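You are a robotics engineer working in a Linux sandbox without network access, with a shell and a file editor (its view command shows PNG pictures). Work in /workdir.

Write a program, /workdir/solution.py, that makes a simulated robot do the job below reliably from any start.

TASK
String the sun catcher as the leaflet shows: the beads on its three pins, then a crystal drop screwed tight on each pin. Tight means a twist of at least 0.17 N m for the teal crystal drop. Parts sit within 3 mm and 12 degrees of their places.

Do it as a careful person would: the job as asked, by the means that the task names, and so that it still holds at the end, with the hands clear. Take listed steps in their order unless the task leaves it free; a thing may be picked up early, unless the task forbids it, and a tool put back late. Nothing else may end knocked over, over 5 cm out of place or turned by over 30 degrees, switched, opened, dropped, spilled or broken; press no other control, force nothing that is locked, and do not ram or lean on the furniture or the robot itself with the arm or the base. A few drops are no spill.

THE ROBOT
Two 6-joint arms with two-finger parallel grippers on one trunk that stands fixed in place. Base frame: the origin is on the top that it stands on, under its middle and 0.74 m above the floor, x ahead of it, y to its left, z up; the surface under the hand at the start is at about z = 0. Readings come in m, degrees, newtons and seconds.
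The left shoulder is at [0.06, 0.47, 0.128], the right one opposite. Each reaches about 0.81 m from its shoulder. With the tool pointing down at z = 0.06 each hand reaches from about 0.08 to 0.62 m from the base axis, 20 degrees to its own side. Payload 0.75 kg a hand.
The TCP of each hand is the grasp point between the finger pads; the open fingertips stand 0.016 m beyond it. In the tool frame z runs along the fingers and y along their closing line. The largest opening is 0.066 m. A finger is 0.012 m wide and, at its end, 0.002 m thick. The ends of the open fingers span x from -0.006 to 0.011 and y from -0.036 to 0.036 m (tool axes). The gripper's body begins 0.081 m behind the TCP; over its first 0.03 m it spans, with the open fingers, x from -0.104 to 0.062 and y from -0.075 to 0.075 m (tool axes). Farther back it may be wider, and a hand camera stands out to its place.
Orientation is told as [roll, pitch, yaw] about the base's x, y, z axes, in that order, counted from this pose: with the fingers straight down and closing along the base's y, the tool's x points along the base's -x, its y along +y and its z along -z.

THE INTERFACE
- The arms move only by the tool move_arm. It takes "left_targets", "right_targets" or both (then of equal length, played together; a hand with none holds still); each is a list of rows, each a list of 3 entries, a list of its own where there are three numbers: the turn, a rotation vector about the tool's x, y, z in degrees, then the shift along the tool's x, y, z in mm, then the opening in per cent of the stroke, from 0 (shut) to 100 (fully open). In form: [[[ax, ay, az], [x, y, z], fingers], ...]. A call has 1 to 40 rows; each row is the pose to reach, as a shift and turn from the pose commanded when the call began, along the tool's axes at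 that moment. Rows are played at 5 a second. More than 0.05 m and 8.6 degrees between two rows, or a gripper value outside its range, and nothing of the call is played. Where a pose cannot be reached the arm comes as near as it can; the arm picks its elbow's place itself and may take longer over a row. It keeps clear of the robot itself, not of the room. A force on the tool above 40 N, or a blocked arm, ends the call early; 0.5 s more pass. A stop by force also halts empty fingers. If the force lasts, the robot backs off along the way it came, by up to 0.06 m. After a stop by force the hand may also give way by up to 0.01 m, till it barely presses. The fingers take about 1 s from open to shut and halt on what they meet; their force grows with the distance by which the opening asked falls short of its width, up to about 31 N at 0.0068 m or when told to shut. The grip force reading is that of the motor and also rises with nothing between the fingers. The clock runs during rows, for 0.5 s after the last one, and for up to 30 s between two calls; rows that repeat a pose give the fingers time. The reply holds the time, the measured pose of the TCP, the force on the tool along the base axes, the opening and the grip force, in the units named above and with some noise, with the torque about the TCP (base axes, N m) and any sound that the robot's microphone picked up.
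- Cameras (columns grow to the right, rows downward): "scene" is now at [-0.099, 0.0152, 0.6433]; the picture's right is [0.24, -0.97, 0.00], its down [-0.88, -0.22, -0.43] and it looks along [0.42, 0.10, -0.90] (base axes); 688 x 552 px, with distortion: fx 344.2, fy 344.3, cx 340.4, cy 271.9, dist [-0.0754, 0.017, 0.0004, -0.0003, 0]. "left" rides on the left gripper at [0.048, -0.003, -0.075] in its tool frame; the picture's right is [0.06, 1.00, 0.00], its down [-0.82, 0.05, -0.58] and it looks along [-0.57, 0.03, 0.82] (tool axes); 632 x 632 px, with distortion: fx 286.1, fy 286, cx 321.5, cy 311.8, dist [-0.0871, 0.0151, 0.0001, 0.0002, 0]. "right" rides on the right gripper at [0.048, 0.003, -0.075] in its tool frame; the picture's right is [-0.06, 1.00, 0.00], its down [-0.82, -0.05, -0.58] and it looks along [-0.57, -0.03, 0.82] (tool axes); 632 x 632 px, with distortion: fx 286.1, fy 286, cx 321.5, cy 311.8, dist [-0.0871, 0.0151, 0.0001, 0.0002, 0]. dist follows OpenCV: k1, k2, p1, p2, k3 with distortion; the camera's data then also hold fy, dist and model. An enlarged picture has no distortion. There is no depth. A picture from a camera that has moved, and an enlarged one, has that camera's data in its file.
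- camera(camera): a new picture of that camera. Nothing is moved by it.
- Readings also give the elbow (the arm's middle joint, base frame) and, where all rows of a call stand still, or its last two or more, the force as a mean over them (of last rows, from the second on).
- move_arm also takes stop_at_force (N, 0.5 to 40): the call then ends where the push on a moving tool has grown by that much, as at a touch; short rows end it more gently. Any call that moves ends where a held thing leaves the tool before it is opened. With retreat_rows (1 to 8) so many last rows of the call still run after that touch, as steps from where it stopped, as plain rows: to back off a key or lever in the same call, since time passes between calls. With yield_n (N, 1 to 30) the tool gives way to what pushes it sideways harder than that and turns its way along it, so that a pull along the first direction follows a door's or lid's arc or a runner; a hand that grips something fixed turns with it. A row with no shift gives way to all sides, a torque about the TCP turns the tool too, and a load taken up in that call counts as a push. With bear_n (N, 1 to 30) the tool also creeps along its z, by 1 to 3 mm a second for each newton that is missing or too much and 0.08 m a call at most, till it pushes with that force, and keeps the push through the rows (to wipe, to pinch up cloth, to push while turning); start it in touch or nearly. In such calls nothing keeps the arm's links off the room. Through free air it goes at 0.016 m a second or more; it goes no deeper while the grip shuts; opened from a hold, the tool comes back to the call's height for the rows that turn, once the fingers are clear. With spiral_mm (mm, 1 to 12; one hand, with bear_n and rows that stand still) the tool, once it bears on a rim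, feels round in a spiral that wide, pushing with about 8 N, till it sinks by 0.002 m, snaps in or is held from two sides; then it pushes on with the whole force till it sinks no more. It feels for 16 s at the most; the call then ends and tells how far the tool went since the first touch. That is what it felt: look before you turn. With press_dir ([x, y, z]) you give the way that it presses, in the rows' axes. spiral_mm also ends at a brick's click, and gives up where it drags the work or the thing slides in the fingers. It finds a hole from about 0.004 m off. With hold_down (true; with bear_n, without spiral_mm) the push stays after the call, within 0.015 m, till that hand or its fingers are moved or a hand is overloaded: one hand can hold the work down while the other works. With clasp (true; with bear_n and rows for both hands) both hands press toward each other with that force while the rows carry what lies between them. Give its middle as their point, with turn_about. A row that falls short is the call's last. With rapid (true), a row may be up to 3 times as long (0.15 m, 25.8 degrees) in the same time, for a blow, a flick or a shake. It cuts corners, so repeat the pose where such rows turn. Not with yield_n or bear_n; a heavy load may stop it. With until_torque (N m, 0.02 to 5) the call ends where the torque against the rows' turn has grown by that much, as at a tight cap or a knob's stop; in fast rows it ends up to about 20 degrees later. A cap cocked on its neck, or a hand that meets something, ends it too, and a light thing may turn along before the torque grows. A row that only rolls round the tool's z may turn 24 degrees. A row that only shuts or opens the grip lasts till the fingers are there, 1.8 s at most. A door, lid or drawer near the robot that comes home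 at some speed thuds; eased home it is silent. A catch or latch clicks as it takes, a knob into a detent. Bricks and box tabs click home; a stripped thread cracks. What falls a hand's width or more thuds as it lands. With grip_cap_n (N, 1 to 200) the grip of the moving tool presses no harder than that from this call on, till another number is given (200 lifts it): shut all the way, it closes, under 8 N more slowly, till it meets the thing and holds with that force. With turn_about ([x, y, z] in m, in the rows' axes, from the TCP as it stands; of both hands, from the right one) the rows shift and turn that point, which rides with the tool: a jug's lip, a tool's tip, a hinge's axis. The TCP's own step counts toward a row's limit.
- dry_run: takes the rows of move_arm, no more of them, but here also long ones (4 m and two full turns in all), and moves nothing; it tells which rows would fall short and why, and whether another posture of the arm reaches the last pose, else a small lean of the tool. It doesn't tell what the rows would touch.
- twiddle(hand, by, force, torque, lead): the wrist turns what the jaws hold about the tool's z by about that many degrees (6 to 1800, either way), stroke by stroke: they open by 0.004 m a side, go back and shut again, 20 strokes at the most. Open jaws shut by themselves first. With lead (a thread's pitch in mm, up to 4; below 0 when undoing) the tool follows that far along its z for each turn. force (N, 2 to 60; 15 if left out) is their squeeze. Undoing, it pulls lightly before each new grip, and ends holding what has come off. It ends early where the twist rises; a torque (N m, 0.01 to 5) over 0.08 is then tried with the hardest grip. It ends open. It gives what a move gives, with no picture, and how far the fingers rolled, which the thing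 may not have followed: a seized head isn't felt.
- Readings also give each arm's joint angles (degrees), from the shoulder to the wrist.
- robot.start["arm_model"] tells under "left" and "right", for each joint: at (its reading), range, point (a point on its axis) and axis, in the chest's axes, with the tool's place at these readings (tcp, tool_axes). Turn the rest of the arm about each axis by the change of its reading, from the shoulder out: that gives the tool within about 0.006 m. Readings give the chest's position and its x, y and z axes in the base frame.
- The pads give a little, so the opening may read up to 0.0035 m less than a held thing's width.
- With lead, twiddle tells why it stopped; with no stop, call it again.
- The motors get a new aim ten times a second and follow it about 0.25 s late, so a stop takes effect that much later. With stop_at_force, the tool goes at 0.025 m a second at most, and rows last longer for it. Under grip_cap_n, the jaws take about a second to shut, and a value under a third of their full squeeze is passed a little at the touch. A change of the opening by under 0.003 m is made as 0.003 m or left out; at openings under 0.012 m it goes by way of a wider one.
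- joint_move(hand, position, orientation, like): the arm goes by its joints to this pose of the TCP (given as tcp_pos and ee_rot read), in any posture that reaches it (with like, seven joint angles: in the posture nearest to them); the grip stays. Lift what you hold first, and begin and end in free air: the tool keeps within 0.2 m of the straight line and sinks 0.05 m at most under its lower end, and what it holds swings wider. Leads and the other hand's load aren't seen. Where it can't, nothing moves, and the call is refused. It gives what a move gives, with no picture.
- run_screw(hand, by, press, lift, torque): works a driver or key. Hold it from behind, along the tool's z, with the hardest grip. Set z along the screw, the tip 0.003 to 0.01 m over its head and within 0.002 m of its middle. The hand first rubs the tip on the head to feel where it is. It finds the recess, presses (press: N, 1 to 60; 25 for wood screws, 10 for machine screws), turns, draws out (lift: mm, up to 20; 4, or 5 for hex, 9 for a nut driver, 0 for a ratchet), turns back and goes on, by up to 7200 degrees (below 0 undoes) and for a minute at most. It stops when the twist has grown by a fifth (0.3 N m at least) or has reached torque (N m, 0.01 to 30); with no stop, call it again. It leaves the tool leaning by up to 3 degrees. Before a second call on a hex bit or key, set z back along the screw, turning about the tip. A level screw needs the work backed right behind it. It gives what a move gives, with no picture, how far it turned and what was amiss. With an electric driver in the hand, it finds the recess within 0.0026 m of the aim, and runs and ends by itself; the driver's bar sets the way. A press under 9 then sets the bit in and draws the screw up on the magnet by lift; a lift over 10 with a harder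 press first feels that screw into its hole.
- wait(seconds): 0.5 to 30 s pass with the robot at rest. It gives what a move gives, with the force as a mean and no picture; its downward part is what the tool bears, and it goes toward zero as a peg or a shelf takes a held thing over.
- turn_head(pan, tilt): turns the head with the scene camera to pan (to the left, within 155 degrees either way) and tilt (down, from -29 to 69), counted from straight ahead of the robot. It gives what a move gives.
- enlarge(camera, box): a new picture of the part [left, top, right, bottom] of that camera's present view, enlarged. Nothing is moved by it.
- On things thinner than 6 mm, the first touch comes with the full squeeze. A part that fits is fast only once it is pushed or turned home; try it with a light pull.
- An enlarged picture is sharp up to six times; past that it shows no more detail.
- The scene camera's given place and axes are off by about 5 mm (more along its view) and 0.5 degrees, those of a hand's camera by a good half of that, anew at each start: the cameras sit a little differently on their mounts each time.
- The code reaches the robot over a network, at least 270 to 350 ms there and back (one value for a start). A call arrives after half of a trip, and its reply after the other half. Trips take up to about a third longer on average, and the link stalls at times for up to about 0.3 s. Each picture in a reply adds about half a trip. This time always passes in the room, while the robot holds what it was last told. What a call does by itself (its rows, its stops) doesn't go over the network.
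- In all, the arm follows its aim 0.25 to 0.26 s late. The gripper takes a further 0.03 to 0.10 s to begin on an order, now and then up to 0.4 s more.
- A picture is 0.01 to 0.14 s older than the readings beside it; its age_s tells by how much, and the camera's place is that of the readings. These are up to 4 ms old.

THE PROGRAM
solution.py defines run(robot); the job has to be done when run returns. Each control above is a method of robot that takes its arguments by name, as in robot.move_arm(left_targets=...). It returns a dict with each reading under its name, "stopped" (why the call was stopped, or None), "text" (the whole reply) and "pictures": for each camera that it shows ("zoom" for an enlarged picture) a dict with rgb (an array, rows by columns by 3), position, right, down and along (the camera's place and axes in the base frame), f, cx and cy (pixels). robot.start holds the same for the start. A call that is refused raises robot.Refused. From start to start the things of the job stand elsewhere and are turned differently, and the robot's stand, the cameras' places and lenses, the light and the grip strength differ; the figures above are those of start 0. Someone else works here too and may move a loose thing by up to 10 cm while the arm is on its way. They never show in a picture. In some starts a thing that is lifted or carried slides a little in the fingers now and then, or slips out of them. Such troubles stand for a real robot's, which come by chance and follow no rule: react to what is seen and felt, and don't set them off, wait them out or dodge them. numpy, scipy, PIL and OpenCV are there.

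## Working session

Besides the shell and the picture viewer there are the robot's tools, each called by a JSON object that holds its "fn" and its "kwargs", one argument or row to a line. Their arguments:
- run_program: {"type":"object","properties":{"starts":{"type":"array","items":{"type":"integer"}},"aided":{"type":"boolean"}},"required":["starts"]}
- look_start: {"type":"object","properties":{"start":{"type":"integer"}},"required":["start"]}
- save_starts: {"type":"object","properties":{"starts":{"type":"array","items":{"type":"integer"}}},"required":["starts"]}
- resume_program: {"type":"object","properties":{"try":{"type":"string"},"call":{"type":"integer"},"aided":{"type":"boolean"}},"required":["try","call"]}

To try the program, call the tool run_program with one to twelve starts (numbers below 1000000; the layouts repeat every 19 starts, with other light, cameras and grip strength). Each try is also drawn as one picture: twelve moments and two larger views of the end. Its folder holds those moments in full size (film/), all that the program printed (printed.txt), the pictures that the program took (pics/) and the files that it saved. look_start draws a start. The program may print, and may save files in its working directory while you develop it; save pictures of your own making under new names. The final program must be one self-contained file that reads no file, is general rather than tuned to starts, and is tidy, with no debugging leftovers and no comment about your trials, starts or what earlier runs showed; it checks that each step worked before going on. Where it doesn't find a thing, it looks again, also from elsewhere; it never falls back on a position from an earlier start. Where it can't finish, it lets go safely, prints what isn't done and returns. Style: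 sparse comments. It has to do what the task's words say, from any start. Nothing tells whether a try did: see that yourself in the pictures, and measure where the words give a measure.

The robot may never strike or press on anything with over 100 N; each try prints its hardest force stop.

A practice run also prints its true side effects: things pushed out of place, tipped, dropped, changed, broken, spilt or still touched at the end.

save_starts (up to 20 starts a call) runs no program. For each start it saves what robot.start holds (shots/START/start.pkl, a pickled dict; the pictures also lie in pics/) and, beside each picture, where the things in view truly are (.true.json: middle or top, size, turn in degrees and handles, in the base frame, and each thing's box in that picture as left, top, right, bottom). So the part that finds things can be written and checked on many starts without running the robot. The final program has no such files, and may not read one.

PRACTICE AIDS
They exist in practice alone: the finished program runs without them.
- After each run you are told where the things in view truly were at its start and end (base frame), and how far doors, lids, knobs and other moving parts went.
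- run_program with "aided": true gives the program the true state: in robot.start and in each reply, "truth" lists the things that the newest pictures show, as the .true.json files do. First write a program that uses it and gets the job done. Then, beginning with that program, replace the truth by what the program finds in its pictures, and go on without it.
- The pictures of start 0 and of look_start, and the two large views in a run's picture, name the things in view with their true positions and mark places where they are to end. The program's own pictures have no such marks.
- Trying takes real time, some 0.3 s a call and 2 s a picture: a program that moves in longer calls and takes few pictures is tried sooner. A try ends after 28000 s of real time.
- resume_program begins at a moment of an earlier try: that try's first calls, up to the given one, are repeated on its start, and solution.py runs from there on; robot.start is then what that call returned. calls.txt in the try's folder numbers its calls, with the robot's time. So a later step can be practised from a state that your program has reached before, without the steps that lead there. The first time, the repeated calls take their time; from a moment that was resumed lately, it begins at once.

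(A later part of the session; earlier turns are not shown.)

```bash
cd /workdir && cat src/i_job.py
```

```text
# ---------------------------------------------------------------- the job

HOVER = 36.0
STEEPEST = 49 * DEG
WOUND = 155 * DEG
# A drop runs freely down its thread for at least this far, and must bear before the second.
FREE_RUN, LONGEST_RUN = 5.2 * 360 * DEG, 10 * 360 * DEG
# Twists in N m beyond the idle wrist's: first felt, tight with a margin for the reading, aimed at.
FELT, TIGHT, FIRM = 0.1, 0.2, 0.27


def grip_poses(kind, pose, rotations, opening):
    """Tool poses with the part's middle between the fingertips, and which of them stay off the table."""
    upright_drop = kind is DROP and tilt_of(pose) < 15 * DEG
    ahead, least = (0, 7) if upright_drop else (2, 10.5)
    ends = np.vstack([(FINGER[:4] + [-ahead, opening / 2, 0]) * [1, side, 1] for side in (-1, 1)])
    lowest = kind.resting(pose[:3, :3]) + (rotations[:, 2] @ ends.T).min(1)
    depth = np.maximum(least, (2 - lowest) / -rotations[:, 2, 2])
    grip = np.c_[np.full_like(depth, ahead), 0 * depth, depth]
    return frame(rotations, pose[:3, 3] - (rotations @ grip[..., None])[..., 0]), depth < 14.5


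def levelled(up, yaws):
    """Tool orientations that bring this direction of the tool upright."""
    return turn(np.outer(yaws, UP)) @ swing(DOWNWARD @ up, UP) @ DOWNWARD


def stops_left(arm, kind, axis):
    """How often a part must be put down again if its axis lies like this in the tool's frame."""
    if kind is not DROP:
        axis = axis * np.where(axis[..., 2:] > 0, -1, 1)
    slant = np.arccos(np.clip(-axis[..., 2], -1, 1))
    usable = slant < 5 * DEG if kind is DROP else (slant < 26 * DEG) & (axis[..., 0] < 0.2)
    return np.where(usable & (arm.side == "left"), 0, np.where(slant < STEEPEST, 1, 2))


def sits_well(arm):
    centred = arm.kind is not DROP or length(arm.held[:2, 3]) < 2
    return centred and stops_left(arm, arm.kind, arm.held[:3, 2]) == 0


class Job(Bench):
    STOP_COST = 12

    def __init__(self, robot):
        super().__init__(robot)
        self.head_poses = cycle([(5, 60), (20, 66), (-10, 55)])
        # Of the part in hand: which way was up when it lay, and whether it was seen to go on the pin.
        self.rested, self.threaded = UP, False
        # How far each drop was turned, what the wrist bore while drops ran down, the finished pins.
        self.turned, self.twists, self.tight = [0, 0, 0], [], set()

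    # -- picking up and putting down

    def grasps(self, arm, thing, pose):
        """Ways to grip a part that lies at pose: the tool's poses, the postures to look from, the costs."""
        kind = KINDS[thing.name]
        if min(tilt_of(pose), np.pi - tilt_of(pose)) < 12 * DEG:
            headings = np.arange(24) * 15 * DEG
        else:
            headings = np.arctan2(pose[1, 2], pose[0, 2]) + np.array([0, np.pi])
        yaw, lean = grid(headings, np.array([-46, -42, -34, -22, -10, 0, 10, 17, 24, 34, 44, 48]) * DEG)
        rotations = pointing_down(yaw, lean)
        opening, balls = kind.width + 16, self.room.balls(thing)
        poses, clear = grip_poses(kind, pose, rotations, opening)
        cost = self.rate(arm, poses, opening, balls)[1]
        looks, more = self.rate(arm, shifted(poses, HOVER * UP), opening, balls)
        cost += more / 2 + np.abs(lean) / (10 * DEG) + np.abs(looks[:, 5] - arm.joints[5]) / (120 * DEG)
        cost += self.STOP_COST * stops_left(arm, kind, pose[:3, 2] @ rotations)
        for tried in thing.tried:
            cost += 6 * (np.abs(looks - tried).max(1) < 20 * DEG)
        return poses, looks, np.where(clear, cost, np.inf)

    def best_grasp(self, thing):
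        pose = frame(None, [*thing.place[:2], KINDS[thing.name].half]) if thing.pose is None else thing.pose
        options = []
        for arm in self.arms:
            poses, looks, costs = self.grasps(arm, thing, pose)
            options += [(costs[n], arm, poses[n], looks[n]) for n in np.flatnonzero(costs < np.inf)]
            if costs.min() < self.STOP_COST:
                break
        for cost, arm, pose, look in sorted(options, key=lambda option: option[0])[:60]:
            self.make_room(arm)
            if arm.admits(look, arm.solve(pose, look)[0]):
                log("plan", thing.name, thing.place, arm.side, cost, look / DEG, "t", arm.time)  #D
                return arm, pose, look
        thing.misses += 1
        raise Trouble(f"neither hand can get at a {thing.name} part")

    def pick(self, thing):
        """Takes the thing up and returns the arm that holds it."""
        kind, looker = KINDS[thing.name], None
        for looks in range(5):
            arm, pose, look = self.best_grasp(thing)
            off = gap(arm.tool(look), arm.tool())
            if looker is arm and (looks > 2 or length(off[:3]) < 12 and length(off[3:]) < 25 * DEG):
                break
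            if arm not in self.calibrated:
                self.calibrate(arm)
                continue
            arm.opening = kind.width + 16
            thing.tried.append(look)
            self.travel(arm, look)
            if not self.inspect(arm, thing):
                thing.misses += 1
                raise Trouble(f"a {kind.name} part is not where it was seen")
            thing.tried.pop()
            looker = arm
        else:
            raise Trouble(f"no grip on a {kind.name} part suits")
        thing.tried.append(look)
        point = carry(inverse(pose), thing.place)
        if length(off[3:]) > 25 * DEG:
            self.travel(arm, look)
        arm.go(shifted(pose, 14 * UP))
        arm.settle(shifted(pose, 12 * UP), point, 1.5, 3, 3)
        arm.go(shifted(pose, 3 * UP))
        ok = arm.settle(pose, point, 0.7 if kind is DROP else 1.2, 0.9, 5)
        held = inverse(arm.tool()) @ thing.pose
        log(" take", ok, held[:3, 3], "t", arm.time)  #D
        held[1, 3] = 0
        arm.grip(0)
        self.room.things.remove(thing)
        arm.kind, arm.held, self.rested = kind, held, thing.pose[2, :3]
        arm.go(shifted(pose, HOVER * UP))
        self.sight_held(arm)
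        return arm

    def put_down(self, arm):
        """Puts the held part on a free spot where the left hand can take it well, upright if may be."""
        kind, balls = arm.kind, self.room.balls()
        upright = angle(arm.held[:3, 2], -UP) < STEEPEST + 4 * DEG
        x, y = grid(np.arange(100, 420, 30.0), np.arange(-60, 360, 30.0))
        spots = np.c_[x, y, 0 * x + 10]
        room = (length(spots[:, None] - balls[:, :3]) - balls[:, 3]).min(1)
        detour = length(spots - arm.tool()[:3, 3]) / 150 + np.maximum(length(spots - self.left.shoulder) - 450, 0) / 60
        spot_cost = np.where(room > 28, detour + np.maximum(60 - room, 0) / 10, np.inf)
        spot, yaw = grid(np.argsort(spot_cost)[:70], np.arange(12) * 30 * DEG)

        def placed(spots, yaws):
            rotations = levelled(arm.held[:3, :3] @ (UP if upright else self.rested), yaws)
            height = kind.resting(rotations[0] @ arm.held[:3, :3])
            return frame(rotations, spots * [1, 1, 0] + height * UP - rotations @ arm.held[:3, 3])

        poses = placed(spots[spot], yaw)
        cost = spot_cost[spot] + self.rate(arm, poses, kind.width + 14, balls)[1]
        hovers, more = self.rate(arm, shifted(poses, HOVER * UP), kind.width + 14, balls)
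        cost += more + np.abs(hovers - arm.joints).sum(1) / (200 * DEG)
        for best in np.argsort(cost)[:min(40, np.isfinite(cost).sum())]:
            thing = Thing(kind.name, spots[spot[best]], poses[best] @ arm.held)
            if self.grasps(self.left, thing, thing.pose)[2].min() < (3 if upright else self.STOP_COST + 8):
                break
        else:
            raise Trouble(f"there is no place to put the {kind.name} part")
        log("put", kind.name, upright, thing.place, cost[best], hovers[best] / DEG)  #D
        self.travel(arm, hovers[best])
        with suppress(Trouble):
            self.sight_held(arm)
        pose = placed(thing.place[None], yaw[best:best + 1])[0]
        arm.go(shifted(pose, 6 * UP))
        arm.settle(shifted(pose, 4 * UP), arm.held[:3, 3], 3, 1.5, 3)
        arm.go(shifted(pose, -1.5 * UP), 2, free=False)
        thing.pose = arm.tool() @ arm.held
        thing.place = thing.pose[:3, 3]
        log(" down", arm.tool()[:3, 3] - pose[:3, 3], tilt_of(thing.pose) / DEG, arm.force)  #D
        self.let_go(arm, kind.width + 14)
        self.room.things.append(thing)
        arm.go(shifted(pose, HOVER * UP))
        return thing

    def let_go(self, arm, opening):
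        arm.kind = arm.held = None
        arm.grip(opening)

    def choose(self, kind):
        if not self.room.loose(kind):
            self.search(kind)
        things = self.room.loose(kind) or self.room.loose(kind, near=False)
        if not things:
            raise Trouble(f"no {kind.name} part is in sight")
        middle = (self.room.stand[:3, 3] + self.left.shoulder) / 2
        return min(things, key=lambda thing: length(thing.place - middle) + 100 * (thing.misses + len(thing.tried)))

    def fetch(self, kind):
        """Gets a part into the left hand in a grip that suits the pins."""
        thing = self.choose(kind)
        for _ in range(5):
            arm = self.pick(thing)
            if sits_well(arm):
                return
            thing = self.put_down(arm)
        raise Trouble(f"the {kind.name} part does not come to sit well in the hand")

    # -- at the pins

    def mouth(self):
        """The held part's lower opening, in the tool's frame."""
        return carry(self.left.held, -self.left.kind.half * UP)

    def over(self, tip, yaws, height):
        rotations = levelled(self.left.held[:3, 2], np.atleast_1d(yaws))
        poses = frame(rotations, tip + height * UP - rotations @ self.mouth())
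        return poses if np.ndim(yaws) else poses[0]

    def approach(self, pin):
        """Carries the part over the pin, turned so that the camera sees the stand, and returns that yaw."""
        arm, tip = self.left, carry(self.room.stand, TIPS[pin])
        yaws, balls = np.arange(-18, 18) * 10 * DEG, self.room.balls(pin=pin)
        joints, cost = self.rate(arm, self.over(tip, yaws, 18), arm.width, balls)
        cost += self.rate(arm, self.over(tip, yaws, -22), arm.kind.width + 12, balls)[1]
        cost += np.abs(yaws - (55 if pin == 1 else -55) * DEG) / (30 * DEG)
        log("approach", pin, yaws[cost.argmin()] / DEG, cost.min(), "t", arm.time)  #D
        if cost.min() == np.inf:
            raise Trouble("the pin is out of reach")
        self.travel(arm, joints[cost.argmin()])
        return yaws[cost.argmin()]

    def line_up(self, pin, yaw):
        """Brings the part's opening just over the pin's tip, and returns where that tip is."""
        arm = self.left
        self.sight_held(arm)
        arm.settle(self.over(carry(self.room.stand, TIPS[pin]), yaw, 16), self.mouth(), 2, 3, 2)
        stand = self.sight_stand(arm, 2, 0.5 * DEG)
        if stand is None:
            raise Trouble("the stand is not made out")
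        tip = carry(stand, TIPS[pin])
        log(" tip", tip, tip - carry(self.room.stand, TIPS[pin]))  #D
        arm.go(self.over(tip, yaw, 5))
        self.sight_held(arm)
        outward = (tip - arm.shoulder) * [1, 1, 0]
        drift = 4 * (tip - arm.shoulder)[2] * outward / length(outward) ** 2
        ok = arm.settle(self.over(tip - drift, yaw, 3.2), self.mouth(), 0.45, 1.5)
        log(" settled", ok, carry(arm.tool(), self.mouth()) - tip, "t", arm.time, arm.force)  #D
        return tip

    def off_tip(self, tip):
        """How far the part's opening is beside the pin, and how far over its tip."""
        off = carry(self.left.tool(), self.mouth()) - tip
        log(" off", off, self.left.force)  #D
        return length(off[:2]), off[2]

    def enter(self, pin, yaw):
        """Lowers the held part onto the pin's tip, and returns where that tip is."""
        arm = self.left
        push, least = (6, 2.2) if arm.kind is DROP else (7, 3.5)
        for _ in range(4):
            tip = self.line_up(pin, yaw)
            if arm.kind is DROP and not sits_well(arm):
                raise Trouble("the drop has shifted in the fingers")
            arm.dip(self.off_tip(tip)[1] + push)
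            self.sight_held(arm)
            beside, above = self.off_tip(tip)
            if beside < 3 and above < -least:
                return tip
            arm.lift(16 - above)
        raise Trouble(f"the {arm.kind.name} part does not go on its pin")

    def set_on(self, pin, kind):
        """Fetches a part and sets it on the pin. Returns the tool's pose at the tip, None if the part slipped there."""
        self.fetch(kind)
        yaw = self.approach(pin)
        try:
            at_tip = self.over(self.enter(pin, yaw), yaw, 0)
        except Trouble:
            if self.left.holds():
                self.withdraw(pin)
                raise
            at_tip = None
        self.room.strung[pin].append(kind)
        return at_tip

    def withdraw(self, pin):
        """Lifts the hand straight up from the pin."""
        arm = self.left
        rise = TIPS[pin, 2] + (62 if DROP in self.room.strung[pin] else 38) - arm.tool()[2, 3]
        if rise > 0:
            arm.lift(rise)

    def release(self, pin):
        self.let_go(self.left, self.room.strung[pin][-1].width + 12)
        self.withdraw(pin)

    def look_round(self, pin):
        """Looks for the top part on the pin from other sides; its pose or None."""
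        seat = self.room.top(pin)[:3, 3]
        for yaw in np.array([0, 180, -90]) * DEG:
            rotations = pointing_down(yaw, np.array([20, 10, 0]) * DEG)
            poses = frame(rotations, seat - rotations[:, :, 2] * (TIPS[pin, 2] + 65 - seat[2]))
            joints, cost = self.rate(self.left, poses, self.left.opening, self.room.balls())
            if cost.min() < np.inf:
                self.travel(self.left, joints[cost.argmin()])
                pose = self.sight_top(pin)
                if pose is not None:
                    return pose
        return None

    def strayed(self, kind):
        """Whether more such parts lie on the table than are still needed."""
        self.survey()
        needed = sum(whole.count(kind) - strung.count(kind) for whole, strung in zip(STRINGS, self.room.strung))
        return len(self.room.loose(kind)) > needed

    def string(self, pin, count):
        """Makes sure that the pin holds the first count beads of its string."""
        strung, kind = self.room.strung[pin], STRINGS[pin][count - 1]
        if len(strung) < count:
            at_tip = self.set_on(pin, kind)
            self.threaded = at_tip is not None
            try:
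                if self.threaded:
                    room = TIPS[pin, 2] - self.room.top(pin)[2, 3] + kind.half - 3
                    self.left.go(shifted(at_tip, -min(22 if pin else 50, room) * UP), 6, free=False)
            finally:
                self.release(pin)
            if self.sight_top(pin) is not None:
                return
        if self.look_round(pin) is None and (not self.threaded or self.strayed(kind)):
            strung.pop()
            raise Trouble(f"the {kind.name} bead is not on its pin")

    # -- the drops

    def grip_drop(self, pin, expected):
        """Centres the open fingers on the drop that sits on the pin, and shuts them."""
        arm, drop = self.left, self.sight_top(pin, expected)
        if drop is None:
            raise Trouble("the drop is not made out on its pin")
        rotation = arm.tool()[:3, :3]
        arm.settle(frame(swing(rotation[:, 2], -UP) @ rotation, drop[:3, 3] + 7 * UP), 7 * UP, 0.6, 1.2)
        arm.kind, arm.held = DROP, inverse(arm.tool()) @ drop
        arm.grip(0)

    def regrip(self, pin):
        arm = self.left
        drop = frame(None, carry(arm.tool(), arm.held[:3, 3]))
        self.let_go(arm, DROP.width + 12)
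        arm.roll(arm.joints[5] - WOUND)
        self.grip_drop(pin, drop)

    def return_to_drop(self, pin):
        arm = self.left
        self.let_go(arm, DROP.width + 12)
        drop = self.look_round(pin)
        if drop is None:
            self.room.strung[pin].pop()
            self.turned[pin] = 0
            raise Trouble("the drop is not on its pin")
        poses = frame(pointing_down(np.arange(12) * 30 * DEG), drop[:3, 3] + 7 * UP)
        joints, cost = self.rate(arm, shifted(poses, 45 * UP), arm.opening, self.room.balls(pin=pin))
        best = (cost - joints[:, 5]).argmin()
        if cost[best] == np.inf:
            raise Trouble("the drop is out of reach")
        self.travel(arm, joints[best])
        arm.settle(shifted(poses[best], 45 * UP), 7 * UP, 1.5, 3, 3)
        arm.go(poses[best])
        return drop

    def run_down(self, pin):
        """Turns the drop down its thread, stroke by stroke, until the wrist feels it bear."""
        arm, step = self.left, 22 * DEG
        while self.turned[pin] < LONGEST_RUN:
            if arm.joints[5] < step - WOUND:
                self.regrip(pin)
            by = np.clip(FREE_RUN - self.turned[pin], step, arm.joints[5] + WOUND)
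            self.turned[pin] += by
            try:
                self.twists.append(arm.roll(by, until_torque=FIRM) if by > 2 * step else arm.roll(by))
            except Trouble:
                log(" roll stop", arm.text[-200:])  #D
                return
            print("%.0f:%.2f" % (self.turned[pin] / DEG, self.twists[-1]), end=" ")  #D
            if self.twists[-1] > np.median(self.twists) + FELT:
                return
        raise Trouble("the drop does not come to bear")

    def tighten(self, pin):
        """Twists the drop in short bites, as slipping fingers would drag the stand. Returns the twist reached."""
        idle, reached = np.median(self.twists or 0), 0
        for _ in range(4):
            self.regrip(pin)
            twists = []
            for _ in range(6):
                twists.append(self.left.roll(5 * DEG) - idle)
                print("%.2f" % twists[-1], end=" ")  #D
                if len(twists) >= 3:
                    reached = max(reached, np.mean(twists[-3:]))
                    if not FELT / 2 < reached < FIRM:
                        return reached
        return reached

    def screw(self, pin):
        """Makes sure that the pin has its drop, and that this is tight."""
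        if pin in self.tight:
            return
        if DROP in self.room.strung[pin]:
            drop = self.return_to_drop(pin)
        else:
            drop = None if self.set_on(pin, DROP) is not None else self.room.top(pin)
        try:
            if drop is not None:
                self.let_go(self.left, DROP.width + 12)
                self.grip_drop(pin, drop)
            twist = 0
            while twist < FELT:
                self.run_down(pin)
                twist = self.tighten(pin)
            log("\nTWIST pin", pin, twist, "idle", np.median(self.twists), "t", self.left.time)  #D
            self.let_go(self.left, DROP.width + 12); self.sight_top(pin)  #D
            if twist < TIGHT:
                raise Trouble(f"the drop took a twist of only {twist:.2f} N m")
            self.tight.add(pin)
        finally:
            self.release(pin)
        self.survey()

    # -- the whole

    def prepare(self):
        pan, tilt = next(self.head_poses)
        self.robot.turn_head(pan=pan, tilt=tilt)
        self.survey()
        self.calibrate(self.left)
        self.room.things = []
        self.survey()

    def empty_hands(self):
        for arm in self.arms:
            if arm.holds():
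                self.put_down(arm)
            elif arm.kind or arm.width < arm.opening - 3:
                self.let_go(arm, 36)

    def persist(self, step, *arguments):
        """Does a step; after any trouble it empties the hands, looks again and tries anew."""
        for attempt in range(8):
            try:
                if attempt and self.calibrated:
                    self.empty_hands()
                    self.survey()
                return step(*arguments)
            except (Trouble, self.robot.Refused) as trouble:
                print(f"Trouble: {trouble}.")
        raise Trouble("the same step failed again and again")

    def stand_back(self):
        for action in (self.empty_hands, lambda: self.park(self.left), lambda: self.park(self.right)):
            try:
                action()
            except (Trouble, self.robot.Refused) as trouble:
                print(f"Trouble: {trouble}.")

    def undone(self):
        lines = []
        for pin, name in enumerate(("middle", "left", "right")):
            missing = [kind.name + " bead" for kind in STRINGS[pin][len(self.room.strung[pin]):]]
            missing += [] if pin in self.tight else ["tight drop"]
            if missing:
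                lines.append(f"Not done: the {name} pin lacks its {', '.join(missing)}.")
        return lines


def run(robot):
    job = Job(robot)
    try:
        job.persist(job.prepare)
        for pin, string in enumerate(STRINGS):
            for count in range(1, len(string) + 1):
                job.persist(job.string, pin, count)
        # The middle drop goes on last: it would be in the way of the hand turning over a side pin.
        for pin in (1, 2, 0):
            job.persist(job.screw, pin)
    except Trouble as trouble:
        print(f"Giving up: {trouble}.")
    job.stand_back()
    print("\n".join(job.undone()) or "The sun catcher is strung and its drops are tight.")
```

```bash
cd /workdir && cat src/a_geom.py src/c_shapes.py src/d_arm.py
```

```text
"""Strings the sun catcher. Lengths are in mm, angles in radians unless named otherwise."""
import re
from contextlib import suppress
from itertools import cycle

import cv2
import numpy as np
from scipy.linalg import block_diag
from scipy.optimize import least_squares
from scipy.spatial import ConvexHull
from scipy.spatial.transform import Rotation

DEG = np.pi / 180
UP = np.array([0.0, 0.0, 1.0])
DOWNWARD = np.diag([-1.0, 1.0, -1.0])


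# ---------------------------------------------------------------- geometry

def turn(vector):
    return Rotation.from_rotvec(vector).as_matrix()


def turn_of(matrix):
    return Rotation.from_matrix(matrix).as_rotvec()


def frame(rotation=None, origin=(0, 0, 0)):
    rotation = np.eye(3) if rotation is None else rotation
    pose = np.zeros(np.broadcast_shapes(np.shape(rotation)[:-2], np.shape(origin)[:-1]) + (4, 4))
    pose[..., :3, :3], pose[..., :3, 3], pose[..., 3, 3] = rotation, origin, 1
    return pose


def inverse(pose):
    return np.linalg.inv(pose)


def carry(pose, points):
    points = np.asarray(points, float)
    if points.ndim == 1:
        return pose[..., :3, :3] @ points + pose[..., :3, 3]
    return points @ np.swapaxes(pose[..., :3, :3], -1, -2) + pose[..., None, :3, 3]


def shifted(pose, shift):
    return frame(pose[..., :3, :3], pose[..., :3, 3] + shift)


def nudged(pose, step):
    return frame(turn(step[..., 3:]) @ pose[..., :3, :3], pose[..., :3, 3] + step[..., :3])


def gap(pose, other):
    """The step that nudges other to pose."""
    rotation = pose[..., :3, :3] @ np.swapaxes(other[..., :3, :3], -1, -2)
    return np.concatenate([pose[..., :3, 3] - other[..., :3, 3], turn_of(rotation)], -1)


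def length(vector):
    return np.linalg.norm(vector, axis=-1)


def unit(vector):
    return vector / np.linalg.norm(vector, axis=-1, keepdims=True)


def angle(a, b):
    return np.arctan2(np.linalg.norm(np.cross(a, b)), np.dot(a, b))


def swing(a, b):
    """The least rotation that takes direction a to direction b."""
    axis = np.cross(a, b)
    if np.linalg.norm(axis) < 1e-9:
        axis = np.cross(a, [0.3, 0.5, 0.8])
    return turn(unit(axis) * angle(a, b))


def squared(matrix):
    u, _, v = np.linalg.svd(np.asarray(matrix, float))
    return u @ v


def pointing_down(yaw, lean=0.0, cant=0.0):
    """Tool orientation; a positive lean tips the hand's camera side toward the table."""
    angles = np.stack(np.broadcast_arrays(yaw, cant, -np.asarray(lean)), -1)
    return Rotation.from_euler("ZXY", angles).as_matrix() @ DOWNWARD


def spread(along, across, axis):
    """A covariance with one deviation along the axis and another across it."""
    part = np.outer(axis, axis) / np.dot(axis, axis)
    return along ** 2 * part + across ** 2 * (np.eye(3) - part)



# ---------------------------------------------------------------- the kit

class Kind:
    """A kind of part. Its frame lies in its middle, with z along the hole."""

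    def __init__(self, name, solids, facets=0):
        self.name, self.solids, self.facets = name, solids, facets
        self.points = np.concatenate([solid.points for solid in solids])
        self.half = -self.points[:, 2].min()
        self.width = 2 * length(self.points[:, :2]).max()
        self.bulk = length(self.points).max()

    def resting(self, rotation):
        """The height of its middle when it lies on the table like this."""
        return -(self.points @ rotation[2]).min()


def bead(name, profile, mouth, facets=0):
    both = [(r, -z) for r, z in profile if z > 0] + profile
    solid = Solid(lathe(both, facets or 36), 0.2 if facets else 0.75)
    for sign in (1, -1):
        solid.bored(mouth[0], sign * mouth[1], facets or 24, bool(facets))
    return Kind(name, [solid], facets)


def arc(radius, half):
    return [(radius * np.cos(a), radius * np.sin(a)) for a in np.linspace(0, np.arcsin(half / radius), 7)]


GOLD = bead("gold", [(8, 3.8), (7.3, 4.5), (6, 5)], (2.36, 4.3))
RED = bead("red", arc(10.42, 8.5), (2.3, 8))
WHITE = bead("white", arc(9.5, 7.5), (2.32, 6.8))
ORANGE = bead("orange", [(12, 4.5), (7, 9.5)], (3.1, 9.5), 12)
BLUE = bead("blue", [(8.42, 0), (7.66, 7.8), (6, 10)], (2.17, 9.2))
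GREEN = bead("green", [(9, 4.5), (6, 7.5)], (3.1, 7.5), 12)
DROP = Kind("teal", [Solid(lathe([(7.2, -18.5), (7.7, -18), (7.7, -10.3), (7.2, -9.8)], 32)),
                     Solid(lathe([(6.4, -9.8), (10, -4.6), (10, 4.35), (5.5, 13.3), (0.8, 18.3)], 8), 0.15)], 8)
KINDS = {kind.name: kind for kind in (GOLD, RED, WHITE, ORANGE, BLUE, GREEN, DROP)}

BAR_TOP = 45.9
TIPS = np.array([[0, 0, 163.3], [0, 55, 112.2], [0, -55, 112.2]])
STRINGS = ([GOLD, RED, WHITE, ORANGE, WHITE, BLUE, GREEN], [GOLD, BLUE, WHITE, GREEN], [GOLD, BLUE, WHITE, GREEN])
STAND = [Solid(block([-34.7, -79.7, 1.6], [34.7, 79.7, 14], 1.3)),
         Solid(block([-3.9, -69.7, 38.5], [3.9, 69.7, BAR_TOP], 0.4))]
STAND += [Solid(lathe([(1.4, BAR_TOP - 0.3), (1.4, z - 1), (0.9, z)], 16) + [x, y, 0]) for x, y, z in TIPS]
CLAMPS = [Solid(block([-16, y - 17.7, 13], [16, y + 17.7, 41])) for y in (-45, 45)]

FINGERTIP = np.array([3.0, 0, 16])
FINGER = np.array([[-2.05, -0.1, 16], [8.05, -0.1, 16], [-2.05, 1.9, 16], [8.05, 1.9, 16],
                   [-25.5, 6.4, -48], [29.7, 6.4, -48], [-25.5, 23.9, -48], [24, 22, -48],
                   [-24, 9, -66], [24, 9, -66], [-24, 26, -66], [24, 26, -66]])
FINGER_PLANES = Solid(FINGER).planes
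HAND_BOXES = np.array([[[-27, -75, -100], [27, 75, -66]], [[26, -12, -92], [62, 12, -68]],
                       [[-106, -23, -132], [-58, 23, -88]], [[-60, -25, -150], [24, 25, -98]],
                       [[-42, -42, -235], [42, 42, -140]]], float)

# ---------------------------------------------------------------- the arms

class Trouble(Exception):
    """A step did not work out."""


class Arm:
    """One arm with its camera. Joint angles are the motors' readings; tool() is the true pose."""

    STROKE = 66.0
    DOUBT = np.r_[np.array([1, 1, 1, 4, 4, 5]) * DEG, np.full(4, 0.7 * DEG), np.full(3, 3.0), np.full(3, 0.4 * DEG)]
    CHOICES = np.array([[(n >> j) & 1 for j in range(6)] for n in range(1, 64)], bool)

    def __init__(self, robot, side):
        self.robot, self.side = robot, side
        self.sign = 1 if side == "left" else -1
        model, chest = robot.start["arm_model"][side], 1000 * np.array(robot.start["chest position"])
        real = np.ptp(model["range"], axis=1) > 0
        self.home = np.array(model["at"])[real] * DEG
        self.limits = (np.array(model["range"])[real] + [4, -4]) * DEG
        self.limits[2, 0] = 27 * DEG
        self.axes = unit(np.array(model["axis"])[real])
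        self.pivots = 1000 * np.array(model["point"])[real] + chest
        self.shoulder = self.pivots[1]
        self.screws = np.zeros((6, 4, 4))
        self.screws[:, :3, :3] = np.cross(np.eye(3), self.axes[:, None])
        self.screws[:, :3, 3] = np.cross(self.pivots, self.axes)
        self.tcp = frame(squared(np.array(model["tool_axes"]).T), 1000 * np.array(model["tcp"]) + chest)
        self.lens = View(robot.start["pictures"][side])
        self.told_mount = frame((inverse(self.tcp) @ self.lens.told)[:3, :3], [47.55, -2.85 * self.sign, -75.17])
        self.picture_offset = gap(self.lens.told, self.tcp @ self.told_mount)[:3]
        # Joint offsets, joint give under load, and the camera's seat.
        self.errors = np.zeros(16)
        # For each joint: how far its command rests from it, and the half width of its friction band.
        self.drag = np.array([[0, 0.35], [0, 0.5], [0, 0.5], [0, 0.3], [0, 0.22], [0, 0.42]]) * DEG
        self.drag_doubt = np.tile(np.diag([0.6, 0.15]) ** 2, (6, 1, 1)) * DEG ** 2
        self.joints, self.aim, self.opening = self.home, self.home, self.STROKE
        # What the hand holds, and its pose in the tool's frame.
        self.kind = self.held = None
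        self.note(robot.start)

    def chain(self, joints):
        """The tool's pose, its rates by joint, and the joints' places, for exact joint angles."""
        joints = np.asarray(joints)
        pose = np.broadcast_to(np.eye(4), joints.shape[:-1] + (4, 4))
        axes, pivots = [], []
        for j, screw in enumerate(self.screws):
            axes.append(pose[..., :3, :3] @ self.axes[j])
            pivots.append(carry(pose, self.pivots[j]))
            a = (joints[..., j] - self.home[j])[..., None, None]
            pose = pose @ (np.eye(4) + np.sin(a) * screw + (1 - np.cos(a)) * screw @ screw)
        pose, axes, pivots = pose @ self.tcp, np.stack(axes, -2), np.stack(pivots, -2)
        rates = np.concatenate([np.cross(axes, pose[..., None, :3, 3] - pivots), axes], -1)
        return pose, np.swapaxes(rates, -1, -2), pivots

    def links(self, joints, errors=None):
        errors = self.errors if errors is None else errors
        true = joints + errors[:6]
        true[..., 1:5] += errors[6:10] * self.chain(joints)[1][..., 2, 1:5] / 400
        return self.chain(true)

    def tool(self, joints=None):
        return self.links(self.joints if joints is None else joints)[0]

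    def mount(self, errors=None):
        return nudged(self.told_mount, (self.errors if errors is None else errors)[10:])

    def camera(self, joints, errors=None):
        return self.links(joints, errors)[0] @ self.mount(errors)

    def converge(self, poses, joints, model):
        for _ in range(30):
            reached, rates, _ = model(joints)
            scale = np.array([1, 1, 1, 200, 200, 200])
            miss, rates = gap(poses, reached) * scale, rates * scale[:, None]
            if np.abs(miss).max() < 1e-3:
                break
            across = np.swapaxes(rates, -1, -2)
            step = np.linalg.solve(across @ rates + 4 * np.eye(6), across @ miss[..., None])[..., 0]
            joints = joints + step / np.maximum(1, np.abs(step).max(-1, keepdims=True) / 0.5)
        return joints, length(miss) < 0.1

    def solve(self, poses, seed=None):
        """Joint angles that truly give these poses, and whether they are in reach."""
        if seed is None:
            wrist = carry(poses, [0, 0, -200]) - self.shoulder
            seed = np.broadcast_to([0, 0, 1.4, 0, 1.4, 0], wrist.shape[:-1] + (6,)).copy()
            seed[..., 0] = np.arctan2(wrist[..., 1], wrist[..., 0]) * self.axes[0, 2]
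            plain, rates, _ = self.chain(seed)
            seed[..., 5] = (gap(poses, plain)[..., 3:] * rates[..., 3:, 5]).sum(-1)
        joints, found = self.converge(poses, seed, self.links)
        joints = (joints + np.pi) % (2 * np.pi) - np.pi
        inside = ((joints > self.limits[:, 0]) & (joints < self.limits[:, 1])).all(-1)
        return joints, found & inside & (joints[..., 4] > 12 * DEG)

    def note(self, reply):
        rotation = Rotation.from_euler("xyz", reply[self.side + "_ee_rot"], degrees=True).as_matrix()
        pose = frame(rotation @ DOWNWARD, 1000 * np.array(reply[self.side + "_tcp_pos"]))
        seed = np.delete(reply[self.side + "_joint angles"], 2) * DEG
        self.joints = self.converge(pose, seed, self.chain)[0]
        self.width = 1000 * reply[self.side + "_width"]
        self.force = np.array(reply[self.side + "_ft_force"])
        self.twist = reply[self.side + "_moment"][2]
        self.time, self.text = reply["time_s"], reply["text"]  #D

    def look(self, centre=None, radius=None):
        """A picture of the hand's camera, enlarged round a ball in its frame if one is given."""
        view = take_picture(self.robot, self.side, self.lens, centre, radius)
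        pose = shifted(view.told, -self.picture_offset) @ inverse(self.told_mount)
        self.joints = view.joints = self.converge(pose, self.joints, self.chain)[0]
        return view

    def rows(self, aims, opening):
        steps = gap(self.chain(aims)[0], self.chain(aims[:1])[0])
        steps = steps.reshape(-1, 2, 3) @ self.chain(aims[0])[0][:3, :3]
        for before, spin in zip(steps[:, 1], steps[1:, 1]):
            if length(spin - before) > np.pi:
                spin -= 2 * np.pi * unit(spin)
        return [[(spin / DEG).tolist(), shift.tolist(), 100 * opening / self.STROKE] for shift, spin in steps[1:]]

    def reaches(self, path, skipped=0):
        """Whether the robot itself allows these postures in turn, the first few skipped."""
        some = path[np.unique(np.linspace(0, len(path) - 1, 36).round().astype(int))] + self.drag[:, 0]
        rows = self.rows(np.vstack([self.aim, some]), self.opening)
        try:
            text = self.robot.dry_run(**{self.side + "_targets": rows})["text"]
        except self.robot.Refused:
            return True
        if "fall short" not in text:
            return True
        log("dry", text[:130])  #D
        listed = re.findall(r"\d+", text.split("fall short")[1].split("(")[0])
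        return bool(listed) and len(listed) < 6 and int(listed[-1]) <= skipped

    def admits(self, *postures):
        """Whether the robot allows these postures, also with the elbow folded a little more."""
        lead = np.linspace(self.joints, postures[0], 4)[1:-1]
        return self.reaches(np.vstack([lead, postures, np.add(postures, np.eye(6)[2] * DEG)]), len(lead))

    def send(self, rows, aim, **options):
        reply = self.robot.move_arm(**{self.side + "_targets": rows}, **options)
        self.aim = aim
        self.note(reply)
        if reply["stopped"] or "short" in reply["text"] or "out of reach" in reply["text"]:
            self.aim = self.joints + self.drag[:, 0]
            self.drag_doubt[:, 0, 0] += (0.5 * DEG) ** 2
            raise Trouble(f"the {self.side} arm was stopped: {reply['stopped'] or 'out of reach'}")

    def command(self, aims):
        aims = np.vstack([self.aim, aims])
        poses = self.chain(aims)[0]
        steps = gap(poses[1:], poses[:-1])
        parts = np.maximum(length(steps[:, :3]) / 45, length(steps[:, 3:]) / (8.2 * DEG)).astype(int) + 1
        aims = np.vstack([aims[0]] + [np.linspace(a, b, n + 1)[1:] for a, b, n in zip(aims, aims[1:], parts)])
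        for first in range(0, len(aims) - 1, 40):
            some = aims[first:first + 41]
            self.send(self.rows(some, self.opening), some[-1])

    def roll(self, by, **options):
        """Turns the wrist alone, clockwise as seen from behind, and returns the torque that it then bears."""
        count = int(abs(by) / (23 * DEG)) + 1
        turns = by / DEG * np.minimum(np.arange(1, count + 3) / count, 1)
        rows = [[[0, 0, spin], [0, 0, 0], 100 * self.opening / self.STROKE] for spin in turns.tolist()]
        self.send(rows, self.aim - by * np.eye(6)[5], **options)
        return self.twist

    def play(self, path, free=True):
        """Goes through these joint angles, each led by its friction. In free air it learns that friction."""
        path, before = np.atleast_2d(path), self.joints
        steps = np.diff(np.vstack([before, path]), axis=0)
        way = np.clip(steps / (0.03 * DEG), -1, 1)
        aims = path + self.drag[:, 0] + way * self.drag[:, 1]
        self.command(np.vstack([aims, aims[-1], path[-1] + self.drag[:, 0]]))
        far = length((path[-1] - before) * [0.5, 1, 1, 0.5, 0.5, 0.1])
        self.drag_doubt += np.diag([0.012 * far + 0.03 * DEG, 0.003 * far + 0.005 * DEG]) ** 2
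        if free:
            effect = np.stack([np.ones(6), way[-1]], 1)
            noise = 0.08 * DEG + 0.04 * np.minimum(np.abs(steps[-1]), 3 * DEG)
            shared = (self.drag_doubt @ effect[..., None])[..., 0]
            gain = shared / ((shared * effect).sum(1) + noise ** 2)[:, None]
            self.drag += gain * np.clip(path[-1] - self.joints, -1.5 * DEG, 1.5 * DEG)[:, None]
            self.drag[:, 1] = np.clip(self.drag[:, 1], 0.05 * DEG, 1.5 * DEG)
            self.drag_doubt -= gain[..., None] * shared[:, None]

    def line(self, start, goal, stride, sweep=7 * DEG):
        """Joint angles along a straight way between two postures; None if it leaves the reach."""
        ends = self.tool(np.array([start, goal]))[:, :3, 3]
        turning = np.abs(goal - start).max()
        count = int(max(length(ends[1] - ends[0]) / stride, turning / sweep)) + 1
        share = np.linspace(0, 1, count + 1)[1:, None]
        seeds = start + share * (goal - start)
        path, found = self.solve(frame(self.tool(seeds)[:, :3, :3], ends[0] + share * (ends[1] - ends[0])), seeds)
        return path if found.all() else None

    def go(self, pose, stride=15, free=True):
        goal, found = self.solve(pose, self.joints)
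        path = self.line(self.joints, goal, stride) if found else None
        if path is None:
            raise Trouble(f"a pose is out of the {self.side} arm's reach")
        self.play(path, free)

    def settle(self, pose, point, sideways, height, tries=7):
        """Brings a point of the tool to where pose puts it, by the joints that add the least scatter."""
        weights = 1 / np.array([sideways, sideways, height, 2.5 * DEG, 2.5 * DEG, 5 * DEG])
        spot = frame(None, point)
        for attempt in range(tries + 1):
            tool, rates, _ = self.links(self.joints)
            miss = gap(pose @ spot, tool @ spot) * weights
            if length(miss[:2]) < 1 and abs(miss[2]) < 1 and length(miss[3:]) < 1:
                return True
            if attempt == tries:
                return False
            rates[:3] += np.cross(rates[3:].T, tool[:3, :3] @ point).T
            rates = rates * weights[:, None] * self.CHOICES[:, None]
            steps = np.linalg.pinv(rates) @ miss
            left = miss - (rates @ steps[..., None])[..., 0]
            cost = (left ** 2).sum(1) + (rates ** 2).sum((1, 2)) * (0.1 * DEG) ** 2 + 0.01 * self.CHOICES.sum(1)
            self.play(self.joints + steps[cost.argmin()])

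    def lift(self, height):
        self.go(shifted(self.tool(), height * UP))

    def dip(self, depth):
        """Sinks by the shoulder alone, so that friction holds the other joints still."""
        lever = self.links(self.joints)[1][2, 1]
        self.play(self.joints - np.outer(np.linspace(0, depth / lever, 5)[1:], np.eye(6)[1]), free=False)

    def holds(self):
        return self.kind is not None and self.width > self.kind.width - 7

    def load(self):
        return None if self.kind is None else np.r_[self.held[:3, 3], self.kind.bulk]

    def grip(self, opening):
        self.opening = float(np.clip(opening, 0, self.STROKE))
        self.command([self.aim] * 2)


def take_picture(robot, camera, lens, centre=None, radius=None):
    if centre is None:
        return View(robot.camera(camera=camera)["pictures"][camera])
    corners = lens.project(centre + radius * unit(block([-1, -1, -1], [1, 1, 1]) * [1, 1, 0.3]))
    size = np.clip(1.35 * np.ptp(corners, axis=0).max() / lens.size[1], 1 / 6, 1) * lens.size
    low = np.clip(corners.mean(0) - size / 2, 0, lens.size - size)
    box = [int(n) for n in np.r_[low, low + size]]
    return View(robot.enlarge(camera=camera, box=box)["pictures"]["zoom"])
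```

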